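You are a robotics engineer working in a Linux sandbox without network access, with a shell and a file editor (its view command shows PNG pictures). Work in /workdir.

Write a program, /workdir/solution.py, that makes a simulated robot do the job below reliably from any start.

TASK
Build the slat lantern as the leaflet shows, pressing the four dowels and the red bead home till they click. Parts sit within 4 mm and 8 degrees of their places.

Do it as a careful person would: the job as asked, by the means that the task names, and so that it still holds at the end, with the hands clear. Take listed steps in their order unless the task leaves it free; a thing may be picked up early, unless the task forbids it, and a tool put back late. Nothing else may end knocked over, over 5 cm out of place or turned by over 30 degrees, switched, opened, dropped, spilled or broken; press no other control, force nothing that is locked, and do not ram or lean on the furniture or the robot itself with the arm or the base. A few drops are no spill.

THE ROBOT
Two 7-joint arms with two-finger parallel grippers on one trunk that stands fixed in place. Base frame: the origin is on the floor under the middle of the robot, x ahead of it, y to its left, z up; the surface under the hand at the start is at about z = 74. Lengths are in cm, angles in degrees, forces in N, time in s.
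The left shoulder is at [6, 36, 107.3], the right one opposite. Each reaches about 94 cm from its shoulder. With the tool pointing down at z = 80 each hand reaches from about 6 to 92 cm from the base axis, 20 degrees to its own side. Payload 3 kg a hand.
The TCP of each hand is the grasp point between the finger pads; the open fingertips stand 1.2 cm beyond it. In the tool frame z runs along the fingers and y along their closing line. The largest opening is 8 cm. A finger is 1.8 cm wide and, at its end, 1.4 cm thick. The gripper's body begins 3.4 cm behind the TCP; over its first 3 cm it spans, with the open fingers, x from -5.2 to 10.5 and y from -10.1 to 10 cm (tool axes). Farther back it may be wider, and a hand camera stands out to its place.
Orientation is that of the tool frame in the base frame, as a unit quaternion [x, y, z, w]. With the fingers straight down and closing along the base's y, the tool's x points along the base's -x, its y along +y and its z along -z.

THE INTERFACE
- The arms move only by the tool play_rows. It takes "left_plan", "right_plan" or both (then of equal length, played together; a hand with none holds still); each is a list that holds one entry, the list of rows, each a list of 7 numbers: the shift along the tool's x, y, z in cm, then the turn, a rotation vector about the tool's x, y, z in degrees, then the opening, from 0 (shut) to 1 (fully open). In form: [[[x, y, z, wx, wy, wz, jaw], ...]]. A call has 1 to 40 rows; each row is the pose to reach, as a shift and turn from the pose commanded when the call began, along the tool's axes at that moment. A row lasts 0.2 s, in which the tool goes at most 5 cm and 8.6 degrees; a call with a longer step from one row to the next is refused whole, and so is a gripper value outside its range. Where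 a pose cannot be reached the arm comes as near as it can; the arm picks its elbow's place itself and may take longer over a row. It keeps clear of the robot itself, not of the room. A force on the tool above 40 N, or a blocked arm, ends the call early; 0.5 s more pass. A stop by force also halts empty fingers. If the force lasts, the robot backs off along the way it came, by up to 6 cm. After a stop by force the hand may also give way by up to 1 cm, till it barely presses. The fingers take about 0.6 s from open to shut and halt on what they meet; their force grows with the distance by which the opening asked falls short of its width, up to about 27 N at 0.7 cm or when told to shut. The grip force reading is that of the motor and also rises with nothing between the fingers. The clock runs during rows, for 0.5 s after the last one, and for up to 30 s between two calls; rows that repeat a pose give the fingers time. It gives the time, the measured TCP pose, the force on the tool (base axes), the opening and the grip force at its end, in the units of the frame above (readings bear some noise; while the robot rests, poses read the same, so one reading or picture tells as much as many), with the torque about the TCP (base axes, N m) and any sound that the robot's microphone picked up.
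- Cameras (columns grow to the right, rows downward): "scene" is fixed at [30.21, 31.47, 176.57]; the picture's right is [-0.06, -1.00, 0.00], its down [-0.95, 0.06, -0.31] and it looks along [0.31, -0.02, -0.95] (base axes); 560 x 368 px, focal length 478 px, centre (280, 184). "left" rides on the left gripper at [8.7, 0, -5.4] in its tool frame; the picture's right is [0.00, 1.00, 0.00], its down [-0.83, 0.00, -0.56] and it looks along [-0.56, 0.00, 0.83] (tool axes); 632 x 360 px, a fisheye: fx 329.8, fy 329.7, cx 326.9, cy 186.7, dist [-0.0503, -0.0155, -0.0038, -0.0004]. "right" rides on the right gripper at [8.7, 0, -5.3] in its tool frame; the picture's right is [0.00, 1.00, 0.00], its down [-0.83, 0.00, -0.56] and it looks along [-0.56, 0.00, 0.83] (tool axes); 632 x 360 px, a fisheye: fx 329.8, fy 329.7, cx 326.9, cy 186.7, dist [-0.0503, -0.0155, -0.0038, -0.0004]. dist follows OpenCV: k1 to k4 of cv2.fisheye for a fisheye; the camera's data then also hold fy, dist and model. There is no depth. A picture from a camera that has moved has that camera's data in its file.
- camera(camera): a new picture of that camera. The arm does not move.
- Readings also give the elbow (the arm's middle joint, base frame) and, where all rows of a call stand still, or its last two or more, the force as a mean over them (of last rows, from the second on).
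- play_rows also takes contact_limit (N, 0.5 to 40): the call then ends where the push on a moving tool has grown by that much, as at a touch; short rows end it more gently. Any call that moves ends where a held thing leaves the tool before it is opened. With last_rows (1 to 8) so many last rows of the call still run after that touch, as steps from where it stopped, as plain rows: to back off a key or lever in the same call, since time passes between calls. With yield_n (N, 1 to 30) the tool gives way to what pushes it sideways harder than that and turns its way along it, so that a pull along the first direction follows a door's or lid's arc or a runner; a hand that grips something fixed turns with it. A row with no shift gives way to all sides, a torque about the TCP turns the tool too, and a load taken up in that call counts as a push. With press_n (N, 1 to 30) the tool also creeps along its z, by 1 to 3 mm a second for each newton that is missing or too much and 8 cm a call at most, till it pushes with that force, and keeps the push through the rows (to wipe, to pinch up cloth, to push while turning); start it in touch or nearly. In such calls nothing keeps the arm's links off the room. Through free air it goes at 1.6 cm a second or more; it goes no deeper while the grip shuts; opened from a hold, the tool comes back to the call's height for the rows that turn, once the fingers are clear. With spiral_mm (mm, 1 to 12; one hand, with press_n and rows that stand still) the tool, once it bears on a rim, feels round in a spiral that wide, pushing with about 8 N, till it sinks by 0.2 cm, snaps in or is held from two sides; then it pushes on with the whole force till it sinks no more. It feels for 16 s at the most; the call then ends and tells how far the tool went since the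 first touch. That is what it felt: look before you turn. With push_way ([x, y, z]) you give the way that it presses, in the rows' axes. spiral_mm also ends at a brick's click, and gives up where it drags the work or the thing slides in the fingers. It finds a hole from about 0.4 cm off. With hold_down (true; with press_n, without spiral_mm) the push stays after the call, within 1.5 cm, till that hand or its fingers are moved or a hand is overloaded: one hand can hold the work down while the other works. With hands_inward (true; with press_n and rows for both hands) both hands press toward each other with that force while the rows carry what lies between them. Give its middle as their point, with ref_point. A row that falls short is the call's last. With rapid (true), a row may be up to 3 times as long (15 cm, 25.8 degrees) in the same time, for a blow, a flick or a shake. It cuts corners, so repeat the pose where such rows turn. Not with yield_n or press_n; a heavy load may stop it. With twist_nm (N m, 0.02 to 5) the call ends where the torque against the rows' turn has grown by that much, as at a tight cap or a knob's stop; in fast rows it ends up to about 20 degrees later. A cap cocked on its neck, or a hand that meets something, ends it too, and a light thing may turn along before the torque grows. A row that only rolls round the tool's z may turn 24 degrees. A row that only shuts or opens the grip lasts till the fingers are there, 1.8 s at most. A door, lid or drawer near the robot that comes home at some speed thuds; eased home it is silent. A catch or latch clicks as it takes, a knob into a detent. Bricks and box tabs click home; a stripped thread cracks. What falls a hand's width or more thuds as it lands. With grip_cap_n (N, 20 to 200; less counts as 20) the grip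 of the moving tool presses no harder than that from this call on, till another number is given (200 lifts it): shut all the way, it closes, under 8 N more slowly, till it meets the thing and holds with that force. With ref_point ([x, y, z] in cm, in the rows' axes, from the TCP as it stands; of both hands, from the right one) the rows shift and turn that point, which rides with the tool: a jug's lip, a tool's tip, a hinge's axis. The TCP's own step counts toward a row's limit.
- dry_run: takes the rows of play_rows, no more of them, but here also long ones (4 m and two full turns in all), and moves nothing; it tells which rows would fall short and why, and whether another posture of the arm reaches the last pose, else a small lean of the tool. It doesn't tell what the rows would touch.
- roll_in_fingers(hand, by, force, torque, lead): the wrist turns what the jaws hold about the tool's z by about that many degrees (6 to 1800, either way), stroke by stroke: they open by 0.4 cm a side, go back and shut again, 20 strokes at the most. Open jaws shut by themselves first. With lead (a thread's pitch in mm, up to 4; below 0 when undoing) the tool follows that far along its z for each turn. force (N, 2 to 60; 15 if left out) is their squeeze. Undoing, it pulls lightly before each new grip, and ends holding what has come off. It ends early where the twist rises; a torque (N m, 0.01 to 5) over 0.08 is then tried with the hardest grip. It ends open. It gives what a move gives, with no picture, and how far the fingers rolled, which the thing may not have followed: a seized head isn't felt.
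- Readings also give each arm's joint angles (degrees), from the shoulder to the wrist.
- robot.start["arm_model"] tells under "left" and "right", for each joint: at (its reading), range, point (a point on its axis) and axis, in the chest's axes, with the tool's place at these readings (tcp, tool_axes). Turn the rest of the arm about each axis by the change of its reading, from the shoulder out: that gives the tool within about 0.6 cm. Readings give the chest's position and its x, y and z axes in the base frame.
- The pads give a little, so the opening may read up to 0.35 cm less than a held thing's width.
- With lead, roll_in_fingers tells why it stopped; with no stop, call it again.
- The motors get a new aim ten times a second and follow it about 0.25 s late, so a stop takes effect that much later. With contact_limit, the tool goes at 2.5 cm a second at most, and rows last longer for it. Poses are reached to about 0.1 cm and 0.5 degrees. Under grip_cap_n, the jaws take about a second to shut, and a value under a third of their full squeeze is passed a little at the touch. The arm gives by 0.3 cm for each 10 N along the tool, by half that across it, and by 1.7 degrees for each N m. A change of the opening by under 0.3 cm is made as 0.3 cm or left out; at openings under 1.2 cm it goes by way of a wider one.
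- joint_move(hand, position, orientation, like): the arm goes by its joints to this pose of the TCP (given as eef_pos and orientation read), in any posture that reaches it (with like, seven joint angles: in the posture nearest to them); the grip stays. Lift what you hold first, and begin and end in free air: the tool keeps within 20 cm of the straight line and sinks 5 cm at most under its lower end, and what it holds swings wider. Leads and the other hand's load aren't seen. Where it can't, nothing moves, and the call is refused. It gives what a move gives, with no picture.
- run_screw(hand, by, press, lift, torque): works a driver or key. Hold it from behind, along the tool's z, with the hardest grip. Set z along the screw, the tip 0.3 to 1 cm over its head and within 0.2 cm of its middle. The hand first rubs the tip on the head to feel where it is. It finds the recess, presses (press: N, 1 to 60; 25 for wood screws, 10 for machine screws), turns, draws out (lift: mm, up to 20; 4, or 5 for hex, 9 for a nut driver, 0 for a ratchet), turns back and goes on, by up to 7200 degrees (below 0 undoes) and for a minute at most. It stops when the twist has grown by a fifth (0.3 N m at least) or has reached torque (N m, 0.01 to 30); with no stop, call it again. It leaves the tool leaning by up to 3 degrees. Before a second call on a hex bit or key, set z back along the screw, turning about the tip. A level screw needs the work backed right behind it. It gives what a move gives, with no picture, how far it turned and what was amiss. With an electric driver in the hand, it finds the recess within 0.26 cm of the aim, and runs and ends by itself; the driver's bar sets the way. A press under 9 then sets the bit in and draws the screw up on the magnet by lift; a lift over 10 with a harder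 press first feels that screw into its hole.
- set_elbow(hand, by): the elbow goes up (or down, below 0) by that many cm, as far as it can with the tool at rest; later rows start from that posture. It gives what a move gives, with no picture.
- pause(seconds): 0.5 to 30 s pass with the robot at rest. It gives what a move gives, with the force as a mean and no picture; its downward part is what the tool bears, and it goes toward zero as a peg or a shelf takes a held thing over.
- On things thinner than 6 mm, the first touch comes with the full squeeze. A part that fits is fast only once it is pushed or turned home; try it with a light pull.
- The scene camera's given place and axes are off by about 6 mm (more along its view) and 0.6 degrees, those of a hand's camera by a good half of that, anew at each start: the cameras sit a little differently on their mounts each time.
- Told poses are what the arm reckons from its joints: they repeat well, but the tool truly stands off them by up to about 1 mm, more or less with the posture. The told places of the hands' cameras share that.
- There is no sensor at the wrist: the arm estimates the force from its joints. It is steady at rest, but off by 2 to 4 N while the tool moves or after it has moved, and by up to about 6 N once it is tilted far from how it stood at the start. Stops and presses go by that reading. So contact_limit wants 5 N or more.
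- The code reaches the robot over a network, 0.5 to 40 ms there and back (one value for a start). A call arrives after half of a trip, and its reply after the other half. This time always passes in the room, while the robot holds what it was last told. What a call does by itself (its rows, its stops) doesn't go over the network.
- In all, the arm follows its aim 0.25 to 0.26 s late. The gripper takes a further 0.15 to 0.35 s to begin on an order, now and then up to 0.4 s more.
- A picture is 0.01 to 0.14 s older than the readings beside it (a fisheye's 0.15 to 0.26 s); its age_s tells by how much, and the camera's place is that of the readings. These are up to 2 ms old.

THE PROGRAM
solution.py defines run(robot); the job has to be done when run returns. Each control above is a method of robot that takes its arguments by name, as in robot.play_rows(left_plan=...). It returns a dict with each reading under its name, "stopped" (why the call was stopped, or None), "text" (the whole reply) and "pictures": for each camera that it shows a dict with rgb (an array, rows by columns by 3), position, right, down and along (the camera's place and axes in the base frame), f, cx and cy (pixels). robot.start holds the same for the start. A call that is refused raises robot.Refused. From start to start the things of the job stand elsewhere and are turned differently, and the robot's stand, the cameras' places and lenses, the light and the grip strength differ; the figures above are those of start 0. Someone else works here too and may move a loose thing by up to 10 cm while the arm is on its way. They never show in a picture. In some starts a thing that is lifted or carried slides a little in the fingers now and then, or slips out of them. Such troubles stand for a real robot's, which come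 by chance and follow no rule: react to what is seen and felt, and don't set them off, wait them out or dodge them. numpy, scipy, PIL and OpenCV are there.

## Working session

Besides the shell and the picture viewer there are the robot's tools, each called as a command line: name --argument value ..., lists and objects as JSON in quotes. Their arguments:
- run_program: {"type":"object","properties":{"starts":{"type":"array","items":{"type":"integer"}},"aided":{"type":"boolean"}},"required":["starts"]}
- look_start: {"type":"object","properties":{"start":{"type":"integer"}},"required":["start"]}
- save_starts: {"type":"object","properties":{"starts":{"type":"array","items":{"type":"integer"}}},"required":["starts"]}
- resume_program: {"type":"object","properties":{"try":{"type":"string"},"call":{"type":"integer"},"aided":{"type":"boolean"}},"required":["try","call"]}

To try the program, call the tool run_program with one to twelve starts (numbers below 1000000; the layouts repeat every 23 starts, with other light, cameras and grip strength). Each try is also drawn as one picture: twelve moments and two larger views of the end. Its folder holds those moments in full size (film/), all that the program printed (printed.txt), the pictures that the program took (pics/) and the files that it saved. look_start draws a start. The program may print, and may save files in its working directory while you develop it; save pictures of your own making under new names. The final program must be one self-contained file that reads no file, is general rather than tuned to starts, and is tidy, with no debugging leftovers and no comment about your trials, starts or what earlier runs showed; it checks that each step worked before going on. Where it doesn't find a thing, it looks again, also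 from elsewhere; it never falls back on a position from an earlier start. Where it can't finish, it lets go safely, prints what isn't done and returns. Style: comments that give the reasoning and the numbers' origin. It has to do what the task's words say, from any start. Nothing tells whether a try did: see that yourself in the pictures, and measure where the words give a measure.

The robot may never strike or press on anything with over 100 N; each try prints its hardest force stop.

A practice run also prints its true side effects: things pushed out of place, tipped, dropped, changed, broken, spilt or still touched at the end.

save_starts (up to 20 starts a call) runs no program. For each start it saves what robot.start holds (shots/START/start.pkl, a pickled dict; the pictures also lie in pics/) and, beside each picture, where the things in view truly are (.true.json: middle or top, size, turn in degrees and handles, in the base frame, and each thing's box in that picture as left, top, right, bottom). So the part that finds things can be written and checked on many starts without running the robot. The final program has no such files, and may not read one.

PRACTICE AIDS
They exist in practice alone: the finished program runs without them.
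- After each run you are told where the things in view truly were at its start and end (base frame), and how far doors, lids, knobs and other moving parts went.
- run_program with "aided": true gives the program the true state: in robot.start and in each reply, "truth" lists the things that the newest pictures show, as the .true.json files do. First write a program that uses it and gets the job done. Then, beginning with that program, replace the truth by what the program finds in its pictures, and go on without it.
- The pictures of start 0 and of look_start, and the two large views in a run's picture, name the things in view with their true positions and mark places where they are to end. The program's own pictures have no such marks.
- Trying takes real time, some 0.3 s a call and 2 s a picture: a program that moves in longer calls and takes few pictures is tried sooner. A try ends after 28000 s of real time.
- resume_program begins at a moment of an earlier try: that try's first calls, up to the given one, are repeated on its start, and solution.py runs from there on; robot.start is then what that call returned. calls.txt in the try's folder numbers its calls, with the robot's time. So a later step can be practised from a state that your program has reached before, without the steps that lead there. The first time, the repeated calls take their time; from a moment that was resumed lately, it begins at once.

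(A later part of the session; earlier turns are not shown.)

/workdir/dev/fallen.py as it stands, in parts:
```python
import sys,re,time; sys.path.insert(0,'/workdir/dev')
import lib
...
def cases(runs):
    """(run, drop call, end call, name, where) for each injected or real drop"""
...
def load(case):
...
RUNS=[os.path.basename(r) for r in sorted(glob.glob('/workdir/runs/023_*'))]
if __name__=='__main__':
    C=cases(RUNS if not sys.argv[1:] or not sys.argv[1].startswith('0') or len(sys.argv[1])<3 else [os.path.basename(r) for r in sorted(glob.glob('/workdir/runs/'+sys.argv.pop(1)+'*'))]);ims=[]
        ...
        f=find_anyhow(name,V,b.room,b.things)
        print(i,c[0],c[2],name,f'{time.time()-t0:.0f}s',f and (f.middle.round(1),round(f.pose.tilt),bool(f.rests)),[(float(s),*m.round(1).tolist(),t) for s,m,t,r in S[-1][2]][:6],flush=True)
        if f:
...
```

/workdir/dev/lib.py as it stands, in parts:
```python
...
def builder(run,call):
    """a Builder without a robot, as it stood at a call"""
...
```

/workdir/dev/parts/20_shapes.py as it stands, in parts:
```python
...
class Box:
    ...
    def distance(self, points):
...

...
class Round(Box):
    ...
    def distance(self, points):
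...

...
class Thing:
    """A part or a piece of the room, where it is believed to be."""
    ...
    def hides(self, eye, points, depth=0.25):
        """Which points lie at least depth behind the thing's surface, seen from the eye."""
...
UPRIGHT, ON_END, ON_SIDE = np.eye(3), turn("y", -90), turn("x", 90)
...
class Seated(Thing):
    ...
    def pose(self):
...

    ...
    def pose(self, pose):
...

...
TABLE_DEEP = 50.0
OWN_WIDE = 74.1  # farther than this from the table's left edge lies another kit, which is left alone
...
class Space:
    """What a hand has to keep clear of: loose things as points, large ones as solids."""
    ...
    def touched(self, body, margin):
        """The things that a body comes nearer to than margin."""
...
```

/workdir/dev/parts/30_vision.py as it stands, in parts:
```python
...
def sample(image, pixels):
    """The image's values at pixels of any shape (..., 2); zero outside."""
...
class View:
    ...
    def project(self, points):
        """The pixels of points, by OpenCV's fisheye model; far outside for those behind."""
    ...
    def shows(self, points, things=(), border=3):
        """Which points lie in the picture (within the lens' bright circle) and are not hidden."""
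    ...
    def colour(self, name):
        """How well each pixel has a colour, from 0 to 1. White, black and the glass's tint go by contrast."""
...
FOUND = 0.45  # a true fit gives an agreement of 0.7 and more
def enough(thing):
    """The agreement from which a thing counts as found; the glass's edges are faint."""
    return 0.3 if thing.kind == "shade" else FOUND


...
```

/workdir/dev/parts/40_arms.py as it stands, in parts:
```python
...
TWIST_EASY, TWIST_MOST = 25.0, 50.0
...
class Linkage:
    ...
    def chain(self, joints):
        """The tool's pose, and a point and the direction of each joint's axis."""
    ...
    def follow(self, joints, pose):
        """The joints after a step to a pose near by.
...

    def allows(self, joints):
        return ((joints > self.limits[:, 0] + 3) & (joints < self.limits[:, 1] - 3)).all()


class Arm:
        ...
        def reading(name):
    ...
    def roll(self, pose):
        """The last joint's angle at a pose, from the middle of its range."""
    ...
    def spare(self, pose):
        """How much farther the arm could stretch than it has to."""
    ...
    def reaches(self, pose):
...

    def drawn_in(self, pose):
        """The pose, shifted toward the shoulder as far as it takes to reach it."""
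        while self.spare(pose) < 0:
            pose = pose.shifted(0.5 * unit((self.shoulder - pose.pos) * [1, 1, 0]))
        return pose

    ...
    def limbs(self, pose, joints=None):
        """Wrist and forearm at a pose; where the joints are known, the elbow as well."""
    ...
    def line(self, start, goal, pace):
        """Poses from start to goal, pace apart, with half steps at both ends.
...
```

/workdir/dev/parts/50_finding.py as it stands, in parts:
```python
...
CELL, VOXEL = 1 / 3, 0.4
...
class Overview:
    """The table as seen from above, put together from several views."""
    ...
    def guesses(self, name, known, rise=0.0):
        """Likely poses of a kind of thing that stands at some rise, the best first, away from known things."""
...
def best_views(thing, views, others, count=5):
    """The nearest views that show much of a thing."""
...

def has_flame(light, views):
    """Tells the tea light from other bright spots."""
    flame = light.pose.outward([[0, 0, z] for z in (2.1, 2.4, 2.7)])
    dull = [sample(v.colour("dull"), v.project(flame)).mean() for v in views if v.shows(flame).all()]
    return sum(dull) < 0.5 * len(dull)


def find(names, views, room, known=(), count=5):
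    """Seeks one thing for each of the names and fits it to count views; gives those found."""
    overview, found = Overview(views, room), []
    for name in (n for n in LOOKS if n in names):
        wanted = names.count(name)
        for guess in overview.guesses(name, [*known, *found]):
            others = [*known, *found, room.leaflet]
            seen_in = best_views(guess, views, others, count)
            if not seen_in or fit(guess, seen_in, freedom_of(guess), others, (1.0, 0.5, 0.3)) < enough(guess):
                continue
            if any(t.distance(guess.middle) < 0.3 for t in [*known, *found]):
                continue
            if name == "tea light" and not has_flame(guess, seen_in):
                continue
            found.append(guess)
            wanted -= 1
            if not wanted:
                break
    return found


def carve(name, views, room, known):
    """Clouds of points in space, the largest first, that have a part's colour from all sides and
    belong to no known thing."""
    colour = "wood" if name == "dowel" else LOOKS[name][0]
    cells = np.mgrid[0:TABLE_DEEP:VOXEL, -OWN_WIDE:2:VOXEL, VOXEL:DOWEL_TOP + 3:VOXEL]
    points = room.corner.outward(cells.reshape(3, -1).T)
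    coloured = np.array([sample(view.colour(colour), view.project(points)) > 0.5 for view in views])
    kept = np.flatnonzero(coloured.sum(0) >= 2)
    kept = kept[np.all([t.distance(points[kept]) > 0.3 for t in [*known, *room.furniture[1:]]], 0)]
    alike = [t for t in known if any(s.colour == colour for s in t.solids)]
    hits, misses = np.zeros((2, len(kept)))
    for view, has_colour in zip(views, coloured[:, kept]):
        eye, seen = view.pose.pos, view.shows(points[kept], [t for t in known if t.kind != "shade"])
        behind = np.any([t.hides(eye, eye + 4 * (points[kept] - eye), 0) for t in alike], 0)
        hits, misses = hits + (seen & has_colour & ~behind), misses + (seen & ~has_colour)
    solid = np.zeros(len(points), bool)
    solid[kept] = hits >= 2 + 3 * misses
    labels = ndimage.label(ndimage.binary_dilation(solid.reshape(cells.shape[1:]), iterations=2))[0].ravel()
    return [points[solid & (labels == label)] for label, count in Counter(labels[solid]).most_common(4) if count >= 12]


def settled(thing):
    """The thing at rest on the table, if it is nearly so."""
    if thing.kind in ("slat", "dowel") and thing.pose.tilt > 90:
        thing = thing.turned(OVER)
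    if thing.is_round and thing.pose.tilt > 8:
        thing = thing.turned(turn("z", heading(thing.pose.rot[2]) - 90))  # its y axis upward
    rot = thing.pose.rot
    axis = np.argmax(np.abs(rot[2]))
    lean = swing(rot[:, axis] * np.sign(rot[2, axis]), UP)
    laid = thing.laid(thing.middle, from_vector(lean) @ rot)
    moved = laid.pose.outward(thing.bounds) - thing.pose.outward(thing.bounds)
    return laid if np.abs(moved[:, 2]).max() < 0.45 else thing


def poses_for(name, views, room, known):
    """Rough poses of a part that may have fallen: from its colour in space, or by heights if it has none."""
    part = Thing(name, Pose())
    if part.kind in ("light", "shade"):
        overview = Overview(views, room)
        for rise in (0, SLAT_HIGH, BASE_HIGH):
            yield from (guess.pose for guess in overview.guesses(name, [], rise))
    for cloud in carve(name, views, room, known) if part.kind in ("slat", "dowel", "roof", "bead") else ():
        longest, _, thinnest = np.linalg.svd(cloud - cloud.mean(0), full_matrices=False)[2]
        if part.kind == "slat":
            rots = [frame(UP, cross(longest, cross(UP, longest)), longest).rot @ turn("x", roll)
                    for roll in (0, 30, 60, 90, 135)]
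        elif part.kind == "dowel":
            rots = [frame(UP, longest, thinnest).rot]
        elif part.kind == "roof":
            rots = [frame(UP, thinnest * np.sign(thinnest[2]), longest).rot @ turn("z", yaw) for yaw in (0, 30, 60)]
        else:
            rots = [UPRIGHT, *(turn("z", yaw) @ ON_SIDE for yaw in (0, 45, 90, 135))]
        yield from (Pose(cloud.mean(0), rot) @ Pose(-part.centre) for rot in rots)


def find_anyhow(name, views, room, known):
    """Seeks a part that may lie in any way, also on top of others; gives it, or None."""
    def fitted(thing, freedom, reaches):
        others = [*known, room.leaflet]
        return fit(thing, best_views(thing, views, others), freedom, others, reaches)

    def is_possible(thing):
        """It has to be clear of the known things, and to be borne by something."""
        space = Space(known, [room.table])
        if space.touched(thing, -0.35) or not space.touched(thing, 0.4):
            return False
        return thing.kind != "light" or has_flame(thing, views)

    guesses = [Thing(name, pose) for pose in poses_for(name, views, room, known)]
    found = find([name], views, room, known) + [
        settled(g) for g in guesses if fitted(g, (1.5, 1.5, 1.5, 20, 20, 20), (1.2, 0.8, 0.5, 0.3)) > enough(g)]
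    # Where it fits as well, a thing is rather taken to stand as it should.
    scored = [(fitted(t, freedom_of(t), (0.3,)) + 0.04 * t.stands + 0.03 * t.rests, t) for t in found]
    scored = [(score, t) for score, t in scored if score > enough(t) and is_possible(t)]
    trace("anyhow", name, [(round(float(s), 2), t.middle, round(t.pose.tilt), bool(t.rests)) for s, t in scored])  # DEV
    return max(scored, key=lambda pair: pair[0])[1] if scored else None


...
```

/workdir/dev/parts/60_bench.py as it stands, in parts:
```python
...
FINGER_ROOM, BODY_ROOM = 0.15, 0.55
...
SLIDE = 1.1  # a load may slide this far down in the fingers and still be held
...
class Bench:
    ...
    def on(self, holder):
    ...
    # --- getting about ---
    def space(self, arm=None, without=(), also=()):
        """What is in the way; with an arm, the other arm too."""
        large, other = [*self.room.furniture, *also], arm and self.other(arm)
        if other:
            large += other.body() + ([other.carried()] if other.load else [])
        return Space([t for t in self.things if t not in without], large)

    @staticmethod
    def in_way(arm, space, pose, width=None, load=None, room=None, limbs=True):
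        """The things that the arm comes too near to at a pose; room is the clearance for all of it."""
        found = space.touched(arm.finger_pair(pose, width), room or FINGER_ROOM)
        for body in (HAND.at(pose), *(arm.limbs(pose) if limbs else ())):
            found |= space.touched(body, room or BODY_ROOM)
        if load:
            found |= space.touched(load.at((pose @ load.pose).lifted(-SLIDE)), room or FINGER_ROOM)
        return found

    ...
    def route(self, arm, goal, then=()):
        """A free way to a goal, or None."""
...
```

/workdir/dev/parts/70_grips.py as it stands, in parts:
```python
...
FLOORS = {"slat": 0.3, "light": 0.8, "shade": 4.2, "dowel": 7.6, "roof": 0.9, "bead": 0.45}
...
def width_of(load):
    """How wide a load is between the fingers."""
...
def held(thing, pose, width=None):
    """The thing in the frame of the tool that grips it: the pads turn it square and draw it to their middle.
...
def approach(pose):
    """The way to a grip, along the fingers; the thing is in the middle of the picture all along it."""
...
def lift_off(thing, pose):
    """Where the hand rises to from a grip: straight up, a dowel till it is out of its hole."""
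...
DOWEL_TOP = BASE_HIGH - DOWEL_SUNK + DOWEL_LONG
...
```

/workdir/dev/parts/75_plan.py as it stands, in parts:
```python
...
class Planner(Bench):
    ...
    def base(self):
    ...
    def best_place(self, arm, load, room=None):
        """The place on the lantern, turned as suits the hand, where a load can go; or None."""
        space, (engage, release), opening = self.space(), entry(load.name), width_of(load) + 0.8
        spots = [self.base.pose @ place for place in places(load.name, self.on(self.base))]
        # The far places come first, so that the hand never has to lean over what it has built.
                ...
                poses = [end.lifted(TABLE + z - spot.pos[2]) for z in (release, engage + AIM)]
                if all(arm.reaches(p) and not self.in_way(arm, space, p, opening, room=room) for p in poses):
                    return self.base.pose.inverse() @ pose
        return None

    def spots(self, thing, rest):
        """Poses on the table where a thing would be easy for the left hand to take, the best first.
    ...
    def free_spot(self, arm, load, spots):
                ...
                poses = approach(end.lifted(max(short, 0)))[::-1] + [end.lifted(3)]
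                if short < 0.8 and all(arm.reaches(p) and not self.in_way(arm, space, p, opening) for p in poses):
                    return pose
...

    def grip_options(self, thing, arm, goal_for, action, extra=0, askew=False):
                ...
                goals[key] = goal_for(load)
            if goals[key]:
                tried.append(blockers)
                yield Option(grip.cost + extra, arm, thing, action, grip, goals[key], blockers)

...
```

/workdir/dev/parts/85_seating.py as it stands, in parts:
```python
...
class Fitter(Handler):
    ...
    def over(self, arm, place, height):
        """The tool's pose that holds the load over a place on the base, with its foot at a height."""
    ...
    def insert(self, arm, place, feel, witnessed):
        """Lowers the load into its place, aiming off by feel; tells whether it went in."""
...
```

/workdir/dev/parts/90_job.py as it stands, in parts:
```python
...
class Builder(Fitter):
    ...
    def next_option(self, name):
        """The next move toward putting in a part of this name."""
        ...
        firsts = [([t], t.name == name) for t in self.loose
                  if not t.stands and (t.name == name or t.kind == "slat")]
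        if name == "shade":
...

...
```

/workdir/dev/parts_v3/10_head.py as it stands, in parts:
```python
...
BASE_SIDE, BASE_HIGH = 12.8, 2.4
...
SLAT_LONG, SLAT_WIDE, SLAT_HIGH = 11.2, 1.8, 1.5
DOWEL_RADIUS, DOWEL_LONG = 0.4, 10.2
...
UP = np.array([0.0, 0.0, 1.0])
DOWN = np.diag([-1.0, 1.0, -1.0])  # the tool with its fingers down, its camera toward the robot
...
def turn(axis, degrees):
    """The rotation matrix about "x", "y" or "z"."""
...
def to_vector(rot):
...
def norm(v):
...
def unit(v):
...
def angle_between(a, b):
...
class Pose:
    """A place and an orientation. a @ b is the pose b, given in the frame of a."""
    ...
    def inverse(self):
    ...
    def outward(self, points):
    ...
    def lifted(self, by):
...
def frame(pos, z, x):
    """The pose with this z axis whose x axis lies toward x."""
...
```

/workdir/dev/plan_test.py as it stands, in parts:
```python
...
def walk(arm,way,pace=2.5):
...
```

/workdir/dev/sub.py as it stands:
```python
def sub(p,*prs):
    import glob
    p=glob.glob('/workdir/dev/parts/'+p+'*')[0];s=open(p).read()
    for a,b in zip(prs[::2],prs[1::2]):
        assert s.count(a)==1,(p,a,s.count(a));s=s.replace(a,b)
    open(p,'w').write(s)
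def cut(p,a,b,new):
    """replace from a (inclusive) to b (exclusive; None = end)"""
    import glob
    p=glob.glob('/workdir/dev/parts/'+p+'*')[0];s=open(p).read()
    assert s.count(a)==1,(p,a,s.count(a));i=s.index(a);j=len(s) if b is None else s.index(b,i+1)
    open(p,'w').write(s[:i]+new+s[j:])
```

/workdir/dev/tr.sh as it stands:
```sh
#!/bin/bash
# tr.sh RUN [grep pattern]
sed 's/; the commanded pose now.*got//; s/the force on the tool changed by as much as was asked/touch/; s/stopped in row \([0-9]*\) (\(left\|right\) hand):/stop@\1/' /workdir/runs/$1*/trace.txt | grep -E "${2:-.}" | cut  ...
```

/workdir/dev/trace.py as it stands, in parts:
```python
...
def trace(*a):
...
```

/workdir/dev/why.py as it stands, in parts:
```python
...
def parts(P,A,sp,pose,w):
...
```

View /workdir/v/a.png

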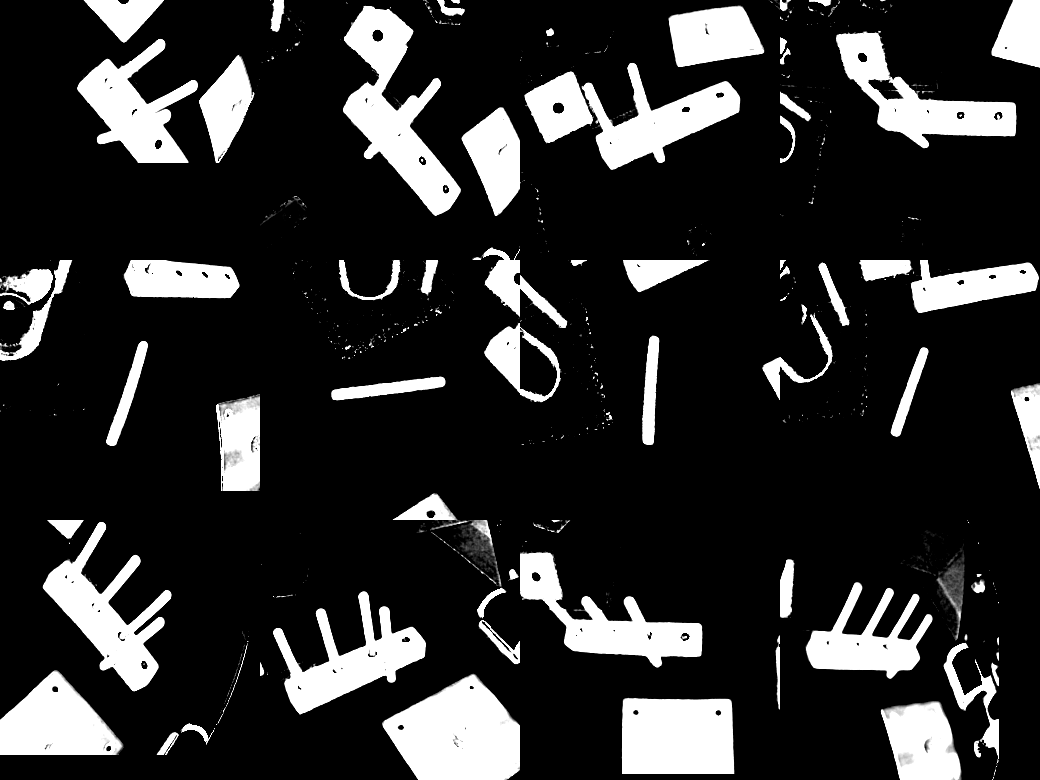

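```bash
cd /workdir && cat > /tmp/e6.py <<'E'
import sys; sys.path.insert(0,'/workdir/dev')
from sub import *
cut('50','def carve(','def settled','''def carve(colour, views, room, known):
    """Points in space that have a colour from all sides and belong to no known thing, each with the
    number of views that show it against another colour."""
    cells = np.mgrid[0:TABLE_DEEP:VOXEL, -OWN_WIDE:2:VOXEL, VOXEL:DOWEL_TOP + 3:VOXEL]
    points = room.corner.outward(cells.reshape(3, -1).T)
    coloured = np.array([sample(view.colour(colour), view.project(points)) > 0.5 for view in views])
    kept = np.flatnonzero(coloured.sum(0) >= 2)
    kept = kept[np.all([t.distance(points[kept]) > 0.3 for t in [*known, *room.furniture[1:]]], 0)]
    alike = [room.leaflet, *(t for t in known if any(s.colour == colour for s in t.solids))]
    points, (hits, misses) = points[kept], np.zeros((2, len(kept)))
    for view, has_colour in zip(views, coloured[:, kept]):
        eye, seen = view.pose.pos, view.shows(points, [t for t in known if t.kind != "shade"])
        behind = np.any([t.hides(eye, eye + 4 * (points - eye), 0) for t in alike], 0)
        hits, misses = hits + (seen & has_colour & ~behind), misses + (seen & ~has_colour)
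    weights = hits - 3 * misses
    best = np.argsort(-weights, kind="stable")[:min((weights >= 1).sum(), 1500)]
    return points[best], weights[best]


def clouds(points, weights, half, radius):
    """The points within a capsule, for the few places where it holds the most weight."""
    chance = np.random.default_rng(0)
    for _ in range(5):
        if len(points) < 8:
            return
        a, b = points[chance.choice(len(points), (2, 3000), p=weights / weights.sum())]
        offsets, axes = points - (a + b)[:, None] / 2, unit(b - a)[:, None]
        inside = norm(offsets - axes * np.clip((offsets * axes).sum(-1, keepdims=True), -half, half)) < radius
        inside = inside[np.argmax(inside @ weights)]
        if inside.sum() >= 8:
            yield points[inside]
        points, weights = points[~inside], weights[~inside]


''')
cut('50','def poses_for','def find_anyhow','''# The half length and the radius of a capsule that holds a part.
CAPSULES = {"slat": (4.8, 1.3), "dowel": (4.8, 0.5), "roof": (0, 8), "bead": (0, 1.4)}


def poses_for(name, views, room, known):
    """Rough poses of a part that may have fallen: from its colour in space, or by heights if it has none."""
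    part = Thing(name, Pose())
    if part.kind not in CAPSULES:
        overview = Overview(views, room)
        for rise in (0, SLAT_HIGH, BASE_HIGH) if part.kind in FLOORS else ():
            yield from (guess.pose for guess in overview.guesses(name, [], rise))
        return
    for cloud in clouds(*carve(part.solids[0].colour, views, room, known), *CAPSULES[part.kind]):
        longest, _, thinnest = np.linalg.svd(cloud - cloud.mean(0), full_matrices=False)[2]
        along = frame(UP, longest, UP + 0.01).rot
        rots = {"slat": [along @ turn("z", roll) @ ON_END for roll in (0, 30, 60, 90, 135)],
                "dowel": [along],
                "roof": [frame(UP, thinnest * np.sign(thinnest[2]), longest).rot @ turn("z", yaw)
                         for yaw in (0, 30, 60)],
                "bead": [UPRIGHT, *(turn("z", yaw) @ ON_SIDE for yaw in (0, 45, 90, 135))]}
        yield from (Pose(cloud.mean(0), rot) @ Pose(-part.centre) for rot in rots[part.kind])


''')
sub('30','''    """The agreement from which a thing counts as found; the glass's edges are faint."""
    return 0.3 if thing.kind == "shade" else FOUND''','''    """The agreement from which a thing counts as found. The glass's edges are faint, and much of a
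    dowel is seen against other wood."""
    return 0.3 if thing.kind in ("shade", "dowel") else FOUND''')
sub('50','''        if space.touched(thing, -0.35) or not space.touched(thing, 0.4):
            return False
        return thing.kind != "light" or has_flame(thing, views)''','''        if space.touched(thing, -0.35) or not space.touched(thing, 0.4):
            return False
        if thing.kind == "dowel":
            axis = thing.pose.outward(np.outer(np.arange(0.3, DOWEL_LONG, 0.4), UP))
            wood = [sample(v.colour("wood"), v.project(axis[v.shows(axis, known)])) for v in views if v.shows(axis, known).any()]
            trace("wood", thing.middle, np.concatenate(wood).mean())  # DEV
            return np.concatenate(wood).mean() > 0.88
        return thing.kind != "light" or has_flame(thing, views)''')
E
python3 /tmp/e6.py; sed -i "s/for s,m,t,r in S\[-1\]\[2\]\]\[:6\]/for s,m,t,r in S[-1][2]][:4],[(a[1].round(1).tolist(),round(float(a[2]),2)) for a in S[:-1]]/" dev/fallen.py; OMP_NUM_THREADS=1 python3 dev/fallen.py 2>&1 | cut -c1-300
```

```text
0 023_start49 60 tea light 3s (array([70.8, 12.9, 78.1]), 1, False) [(0.95, 70.8, 12.9, 78.1, 1), (0.95, 70.8, 12.9, 78.1, 1)] []
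1 023_start50 60 tea light 2s (array([73.1,  4.2, 75.8]), 0, True) [(1.06, 73.1, 4.2, 75.8, 0), (1.07, 73.1, 4.2, 75.8, 0)] []
2 023_start50 178 dowel 6s (array([76.8, -4.1, 79.1]), 0, True) [(0.44, 76.8, -4.1, 79.1, 0), (0.42, 76.8, -4.1, 79.1, 0)] [([76.8, -4.1, 79.1], 1.0), ([76.8, -4.1, 79.1], 1.0)]
3 023_start50 251 dowel 6s (array([69.4, 13. , 80. ]), 0, False) [(0.75, 69.4, 13.0, 80.0, 0), (0.45, 76.7, -4.2, 79.1, 0), (0.74, 69.4, 13.0, 80.0, 0), (0.44, 76.7, -4.2, 79.1, 0)] [([69.4, 13.0, 80.0], 1.0), ([76.7, -4.2, 79.1], 1.0), ([69.4, 13.0, 80.0], 1.0), ([76.7, -4.2, 79.1], 1.0)]
4 023_start54 76 blue slat 2s (array([62.4, -2.1, 74.8]), 0, True) [(0.92, 62.4, -2.1, 74.8, 0), (0.92, 62.4, -2.1, 74.8, 0), (0.92, 62.4, -2.1, 74.8, 0), (0.72, 62.4, -2.0, 75.0, 66)] []
Traceback (most recent call last):
  File "/workdir/dev/fallen.py", line 30, in <module>
    f=find_anyhow(name,V,b.room,b.things)
  File "/workdir/dev/parts/50_finding.py", line 257, in find_anyhow
    scored = [(score, t) for score, t in scored if score > enough(t) and is_possible(t)]
                                                                         ~~~~~~~~~~~^^^
  File "/workdir/dev/parts/50_finding.py", line 248, in is_possible
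    trace("wood", thing.middle, np.concatenate(wood).mean())  # DEV
                                ~~~~~~~~~~~~~~^^^^^^
ValueError: need at least one array to concatenate
```

```bash
cd /workdir && cat > /tmp/e7.py <<'E'
import sys; sys.path.insert(0,'/workdir/dev')
from sub import *
cut('50','def has_flame(','def find(','''def share_of(colour, points, views, others=()):
    """How much of what the views show of some points has a colour."""
    seen = np.array([view.shows(points, others) for view in views])
    values = np.array([sample(view.colour(colour), view.project(points)) for view in views])
    return (values * seen).sum() / max(seen.sum(), 1)


def has_flame(light, views):
    """Tells the tea light from other bright spots."""
    return 0 < 1 - share_of("dull", light.pose.outward(np.outer((2.1, 2.4, 2.7), UP)), views) > 0.5


'''.replace("0 < 1 - share_of","share_of").replace("views) > 0.5","views) < 0.5"))
cut('50','''            wood = [sample''','''        return thing.kind != "light"''','''            trace("wood", thing.middle, share_of("wood", axis, views, known))  # DEV
            return share_of("wood", axis, views, known) > 0.88
''')
sub('50','''        return thing.kind != "light" or has_flame(thing, views)''','''        return thing.kind != "light" or has_flame(thing, best_views(thing, views, known))''')
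E
python3 /tmp/e7.py;  OMP_NUM_THREADS=1 python3 dev/fallen.py 5 6 7 8 9 10 11 12 13 14 15 0 2>&1 | cut -c1-300
```

```text
0 023_start49 60 tea light 3s (array([70.8, 12.9, 78.1]), 1, False) [(0.95, 70.8, 12.9, 78.1, 1), (0.95, 70.8, 12.9, 78.1, 1)] []
5 023_start54 212 dowel 6s (array([67.9,  3.7, 74.4]), 90, True) [(0.55, 67.9, 3.7, 74.4, 90), (0.55, 67.9, 3.7, 74.4, 90)] [([67.9, 3.7, 74.4], 1.0), ([67.9, 3.7, 74.4], 1.0), ([80.5, -5.9, 76.0], 0.0)]
6 023_start57 88 blue slat 3s (array([54.5,  2.6, 74.8]), 0, True) [(1.06, 54.5, 2.6, 74.8, 0), (1.06, 54.5, 2.6, 74.8, 0), (1.06, 54.5, 2.6, 74.8, 0), (0.77, 54.5, 2.6, 74.9, 90)] []
7 023_start57 311 green slat 5s (array([59.9, 24.1, 76.2]), 1, False) [(0.89, 60.0, 24.1, 76.2, 1), (0.74, 59.9, 24.1, 76.4, 36), (0.74, 59.9, 24.1, 76.4, 36), (0.77, 60.0, 24.1, 76.2, 84)] []
8 023_start57 398 orange slat 2s (array([62.2, 23.1, 74.9]), 90, True) [(0.52, 62.1, 23.1, 74.8, 0), (0.61, 62.1, 23.1, 75.4, 66), (0.77, 62.2, 23.1, 74.9, 90)] []
9 023_start58 76 blue slat 4s (array([66.8,  8.3, 76.9]), 8, False) [(0.97, 66.8, 8.3, 76.9, 8), (0.97, 66.8, 8.3, 76.9, 8), (0.97, 66.8, 8.3, 76.9, 8), (0.98, 66.8, 8.3, 76.9, 8)] []
10 023_start58 138 dowel 7s (array([77.1, -9.3, 79.1]), 0, True) [(0.5, 77.1, -9.3, 79.1, 0), (0.5, 77.1, -9.3, 79.1, 0)] [([77.1, -9.3, 79.1], 1.0), ([77.1, -9.3, 79.1], 1.0)]
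11 023_start63 243 green slat 5s (array([59.6, 20.5, 75.7]), 19, False) [(0.86, 59.6, 20.5, 75.7, 19), (0.85, 59.6, 20.5, 75.8, 61), (0.85, 59.6, 20.5, 75.8, 61), (0.75, 59.6, 20.5, 75.7, 82)] []
12 023_start63 333 orange slat 3s (array([67.8, 27.6, 74.8]), 0, True) [(0.92, 67.8, 27.6, 74.8, 0), (0.92, 67.8, 27.6, 74.8, 0), (0.92, 67.8, 27.6, 74.8, 0), (0.78, 67.7, 27.5, 74.9, 90)] []
13 023_start63 369 orange slat 4s (array([71.5, 30.3, 75.9]), 16, False) [(0.76, 71.5, 30.3, 75.9, 16), (0.65, 71.5, 30.2, 75.9, 18), (0.7, 71.5, 30.3, 75.9, 69), (0.7, 71.5, 30.3, 75.9, 69)] []
14 023_start63 485 green slat 4s (array([64.1, 23.9, 74.8]), 0, True) [(0.86, 64.1, 23.9, 74.8, 0), (0.85, 64.1, 23.9, 74.8, 0), (0.7, 64.1, 23.8, 74.9, 90), (0.67, 64.1, 23.9, 74.8, 30)] []
15 023_start63 527 green slat 4s None [] []
```

```bash
cd /workdir && cat > /tmp/e8.py <<'E'
import sys; sys.path.insert(0,'/workdir/dev')
from sub import *
sub('50','''        space = Space(known, [room.table])
        if space.touched(thing, -0.35) or''','''        space = Space(known, [room.table])
        if any(t.kind != "dowel" for t in space.touched(thing, -0.35)) or''','''"""It has to be clear of the known things, and to be borne by something."""''','''"""It has to be borne by something, and to be clear of all but the dowels, which it may hang on."""''')
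sub('90','''if not t.stands and (t.name == name or t.kind == "slat")]''','''if t.kind == "dowel" or not t.stands and (t.name == name or t.kind == "slat")]''')
E
python3 /tmp/e8.py
cat >> dev/why.py <<'E'
def explain(P,arm,goal,then=()):
    sp=P.space(arm)
    print('ROUTE',arm.side,'from',arm.pose.pos,to_vector(arm.pose.rot@DOWN),'to',goal.pos,to_vector(goal.rot@DOWN),'joints',arm.joints.round(),'spare %.1f %.1f roll %.0f %.0f steep %.0f'%(arm.spare(arm.pose),arm.spare(goal),arm.roll(arm.pose),arm.roll(goal),angle_between(goal.rot[:,2],-UP)))
    for nm,p in(('start',arm.pose),('goal',goal)):
        print(' ',nm,[t.name for t in P.in_way(arm,sp,p,load=arm.load,room=.1,limbs=False)],[t.name for t in P.in_way(arm,sp,p,load=arm.load,room=.35,limbs=False)],parts(P,arm,sp,p,arm.width))
    W=[];we=P.with_elbow
    def w2(*a): W.append(a);return we(*a)
    P.with_elbow=w2;r=P.route(arm,goal,then);del P.with_elbow;print('  elbow tries',len(W),'ok' if r else 'NONE')
    for a in W[:1]+W[-1:]:
        poses=[arm.pose,*a[2],*then];j=arm.joints;k=0
        for u,v in zip(poses,poses[1:]):
            for p in arm.line(u,v,2.5):
                j=arm.linkage.follow(j,p);T=[(l.name,t.name) for l in arm.limbs(arm.linkage.chain(j)[0],j) for t in sp.touched(l,BODY_ROOM)]
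                if (T or not arm.linkage.allows(j) or abs(j[2])>TWIST_MOST) and k<1: print('   bad',p.pos,j.round(),T);k+=1
        print('   end',j.round(),T,arm.linkage.allows(j))
    return r
E
python3 - <<'E'
p='/workdir/dev/why.py';s=open(p).read();a=s.index("if __name__");b=s.index("def explain");open(p,'w').write(s[:a]+s[b:])
E
cat > /tmp/d2.py <<'E'
import sys; sys.path.insert(0,'/workdir/dev')
from fallen import *
from why import explain,walk
C=cases(RUNS)
for i in (5,8):
    b,V,name=load(C[i]);f=find_anyhow(name,V,b.room,b.things);b.loose.append(f);print(b.left.linkage.limits.T)
    o=b.next_option(name);A=o.arm;print(o.action,A.side,o.grip.pitch,o.grip.offset,o.grip.pose.pos,o.goal.pos);A.width=o.grip.opening
    ld_=held(f,o.grip.pose);bound=o.goal.lifted(2) if o.action=='shift' else (b.base.pose@o.goal).lifted(3)
    r=explain(b,A,A.drawn_in(approach(o.grip.pose)[0]),[o.grip.pose])
    if r:
        walk(A,r+[o.grip.pose,lift_off(f,o.grip.pose)]);A.load=ld_;b.loose.remove(f);A.width=width_of(ld_);explain(b,A,bound@ld_.pose.inverse())
E
python3 /tmp/d2.py
```

```text
[[-164.  -99. -164.    6. -164.  -33. -209.]
 [ 164.   99.  164.  174.  164.  179.  119.]]
build left -44 3 [64.989  5.231 75.668] [-4.3   4.3   0.95]
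ROUTE left from [ 51.94  33.92 102.87] [-0.229  0.    -0.229] to [61.008  7.361 80.344] [-57.414  14.393 142.105] joints [  7. -12.  -4. 139.  -1.  53.   3.] spare 30.4 25.9 roll 47 -137 steep 44
  start [] [] []
  goal [] [] []
  elbow tries 13 NONE
   bad [ 61.008   7.361 102.87 ] [  28.    7.    5.  135.   29.   -7. -206.] []
   end [  11.   55.   22.  115.   18.  -34. -211.] [] False
   bad [ 63.648  24.616 105.87 ] [  45.   -3.  -31.  136.   44.   11. -214.] []
   end [  56.   52.  -26.  100.  150.   14. -308.] [] False
[[-164.  -99. -164.    6. -164.  -33. -209.]
 [ 164.   99.  164.  174.  164.  179.  119.]]
shift left -44 0 [62.008 23.406 75.938] [61.75 -2.2  79.6 ]
ROUTE left from [ 52.11  34.01 102.89] [ 0.     0.    -0.344] to [59.924 27.412 80.614] [-44.739  27.16  110.734] joints [ 15. -12. -12. 138.  -3.  53.   5.] spare 30.2 29.9 roll 47 141 steep 44
  start [] [] []
  goal [] [] []
  elbow tries 1 ok
   end [ 16.  36.  -8. 121. 101.  39.  35.] [] True
   end [ 16.  36.  -8. 121. 101.  39.  35.] [] True
ROUTE left from [62.008 23.406 76.938] [-44.739  27.16  110.734] to [62.5   -1.162 81.913] [-35.95  -35.95  -84.693] joints [ 16.  35.  -8. 122. 100.  39.  36.] spare 26.5 17.3 roll 142 -37 steep 46
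  start ['table'] ['table'] []
  goal [] [] []
  elbow tries 1 ok
   end [  27.   40.    0.  104.   78.   41. -127.] [] True
   end [  27.   40.    0.  104.   78.   41. -127.] [] True
```

```bash
cd /workdir && cat > /tmp/e9.py <<'E'
import sys; sys.path.insert(0,'/workdir/dev')
from sub import *
sub('40','''    def drawn_in(self, pose):''','''    def can_lean(self, pose):
        """Whether the joints' ranges allow a pose, which is in doubt only where the tool leans far over."""
        if angle_between(pose.rot[:, 2], -UP) < 38:
            return True
        joints = self.linkage.zero
        for step in self.line(self.linkage.tool, pose, 4):
            joints = self.linkage.follow(joints, step)
        return self.linkage.allows(joints, 9)

    def drawn_in(self, pose):''','''    def allows(self, joints):
        return ((joints > self.limits[:, 0] + 3) & (joints < self.limits[:, 1] - 3)).all()''','''    def allows(self, joints, spare=3):
        return ((joints > self.limits[:, 0] + spare) & (joints < self.limits[:, 1] - spare)).all()''')
sub('75','''    @staticmethod
    def ends(''','''    def is_clear(self, arm, space, poses, width, room=None):
        """Whether a hand can take all of these poses without moving anything first."""
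        return all(arm.reaches(p) and not self.in_way(arm, space, p, width, room=room)
                   for p in poses) and arm.can_lean(poses[0])

    @staticmethod
    def ends(''',
'if all(arm.reaches(p) and not self.in_way(arm, space, p, opening, room=room) for p in poses):','if self.is_clear(arm, space, poses, opening, room):',
'if short < 0.8 and all(arm.reaches(p) and not self.in_way(arm, space, p, opening) for p in poses):','if short < 0.8 and self.is_clear(arm, space, poses, opening):',
'''            if goals[key]:
''','''            if goals[key] and arm.can_lean(grip.pose):
''')
E
python3 /tmp/e9.py; dev/tr.sh 023_start57 "" 220 | awk '/^\[398\] =====/{f=1} f' | head; dev/tr.sh 023_start54 "" 220 | awk '/^\[125\]/{f=1} f' | head -4;  dev/tr.sh 023_start54 "" 220 | awk '/^\[258\] ==/{f=1} f' | head -12; python3 dev/rep.py 023_start54 125-127 left | cut -c1-250
cat > /tmp/d3.py <<'E'
import sys; sys.path.insert(0,'/workdir/dev')
from fallen import *
from why import explain,walk
C=cases(RUNS)
b,V,name=load(C[8]);f=find_anyhow(name,V,b.room,b.things);A=b.left
A.joints,A.pose,A.width=reading('023_start57',405,'left');A.load=held(f,A.pose.lifted(-1),A.width);print(A.width,A.load.pose.pos,to_vector(A.load.pose.rot))
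t=Thing(name,Pose([61.75,-2.2,79.6],turn('y',90)));pl=t.pose@A.load.pose.inverse()
explain(b,A,lift_off(t,pl).lifted(SLIDE),[pl])
b=builder('023_start54',117);A=b.left;t=min([t for t in b.seated],key=lambda t:norm(t.pose.pos-[79.4,-8.5,74.4]));g=b.next_option('dowel').grip;b.seated.remove(t)
A.joints,A.pose,A.width=reading('023_start54',127,'left');A.load=held(t,g.pose);pl=t.pose@A.load.pose.inverse()
explain(b,A,lift_off(t,pl).lifted(SLIDE),[pl])
E
python3 /tmp/d3.py
```

```text
[398] ===== orange slat : shift orange slat left [61.49 22.78 74.9 ] -44 0 3.00 (61.75,-2.20,79.60 r[ 0. 90. -0.])
[402] travel left 2 None [59.87 27.46 80.55] [ 14.   27.  -10.8 128.9  95.1  40.3  37.4] [ 27.31  32.3  131.8 ]
[403] refit orange slat 0.89 [-0.11 -0.07  0.  ] 0.14
[404] down None [ 0.01 -0.01  0.02] [-0.4  0.8  0.8] [ 15.5  36.2  -7.6 121.2 100.9  38.4  35. ]
[405] gripped orange slat 1.48 [-0.4  0.4  0.7] (-0.52,0.75,0.97 r[ 85.2 -34.2  34.2])
[406] lifted None 1.48 [-0.7  0.8  0.4]
[406] TROUBLE there is no free way for the left hand
[125] INJECT drop dowel [77.37 17.55 83.28]
[127] travel left 12 injected [77.27 17.59 87.36] [ 11.2  38.6   4.  103.8   6.6   9.8 -13.4] [ 31.51  30.4  126.89]
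[127] TROUBLE the left hand was stopped on its way (injected)
[127] TROUBLE too there is no free way for the left hand
[258] ===== dowel : shift dowel left [72.4   1.27 74.4 ] 12 4.70 2.30 (68.60,-16.40,74.40 r[-61.5 -80.2 -80.2])
[262] travel left 2 None [62.54  6.56 81.84] [ 32.5  33.4  -4.5 116.    7.9  19.   -6.3] [ 26.81  23.51 129.11]
[263] refit dowel 0.76 [-0.05  0.04 -0.  ] -0.09
[264] down None [-0.   -0.03  0.04] [0.2 0.7 2. ] [ 31.8  43.2  -3.6 110.3   7.9  14.7  -6.2]
[265] gripped dowel 0.65 [0.2 0.7 2.1] (-9.43,0.00,3.20 r[  0.  101.9  -0. ])
[266] lifted None 0.65 [ 0.1  0.6 -0.3]
[267] travel left 7 None [68.37 -6.47 79.52] [ 26.7  51.4   8.1  89.7 -10.   20.5 -51.6] [ 32.1   21.62 120.62]
[268] load dowel 0.00 (0.00,0.00,0.00 r[0. 0. 0.])
[268] TROUBLE the dowel isn't seen as it should sit in the fingers
125 play_rows {} | time_s: 293.4 | p: [77.22, 17.63, 87.35] | F: [-1.0, 0.4, 1.6] | width: 0.76 | ff: 31.7 | left joints allow a turn about the tool's z of: [240.0, -170.0]
126 play_rows {} | time_s: 295.0 | p: [77.27, 17.59, 87.36] | F: [-0.2, 1.7, 1.3] | width: 1.96 | ff: 0.1 | left joints allow a turn about the tool's z of: [240.0, -170.0]
127 play_rows {} | time_s: 296.7 | p: [77.27, 17.59, 87.36] | F: [-0.1, 1.8, 1.2] | width: 0.66 | ff: 32.4 | left joints allow a turn about the tool's z of: [240.0, -170.0]
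1.48 [0.175 0.75  0.237] [  40.809  101.665 -101.665]
ROUTE left from [61.91 23.33 75.95] [-44.414  27.095 110.755] to [62.5  -2.15 81.41] [-100.011  100.011   42.718] joints [ 16.  36.  -8. 121. 101.  38.  35.] spare 26.2 6.6 roll 142 96 steep 134
  start ['table'] ['table'] []
  goal ['blue slat', 'table', 'bead', 'green slat'] ['blue slat', 'table', 'bead', 'green slat'] ['body/blue slat:-2.1', 'body/bead:-2.1', 'body/table:-2.7', 'box/table:-2.1', 'link/table:-5.0', 'link/green slat:-0.1', 'knob/blue slat:-1.3', 'knob/table:-4.9', 'wrist/table:-5.0', 'wrist/base:-0.4', 'wrist/green slat:-1.3', 'forearm/table:-2.0', 'forearm/green slat:-0.0']
  elbow tries 0 NONE
ROUTE left from [77.27 17.59 87.36] [ -5.354 -27.815 -20.367] to [79.406 -8.671 87.382] [ 21.963 -21.945  88.088] joints [ 11.  39.   4. 104.   7.  10. -13.] spare 14.6 -11.9 roll 36 169 steep 28
  start [] [] []
  goal ['hand', 'fingers'] ['hand', 'fingers'] ['body/hand:-2.0', 'body/fingers:-1.6', 'link/hand:-3.2', 'link/fingers:-0.3', 'knob/hand:-2.2', 'knob/fingers:-0.1', 'wrist/wrist:-0.4', 'wrist/hand:-5.3', 'forearm/wrist:-3.5', 'forearm/hand:-4.0']
  elbow tries 0 NONE
```

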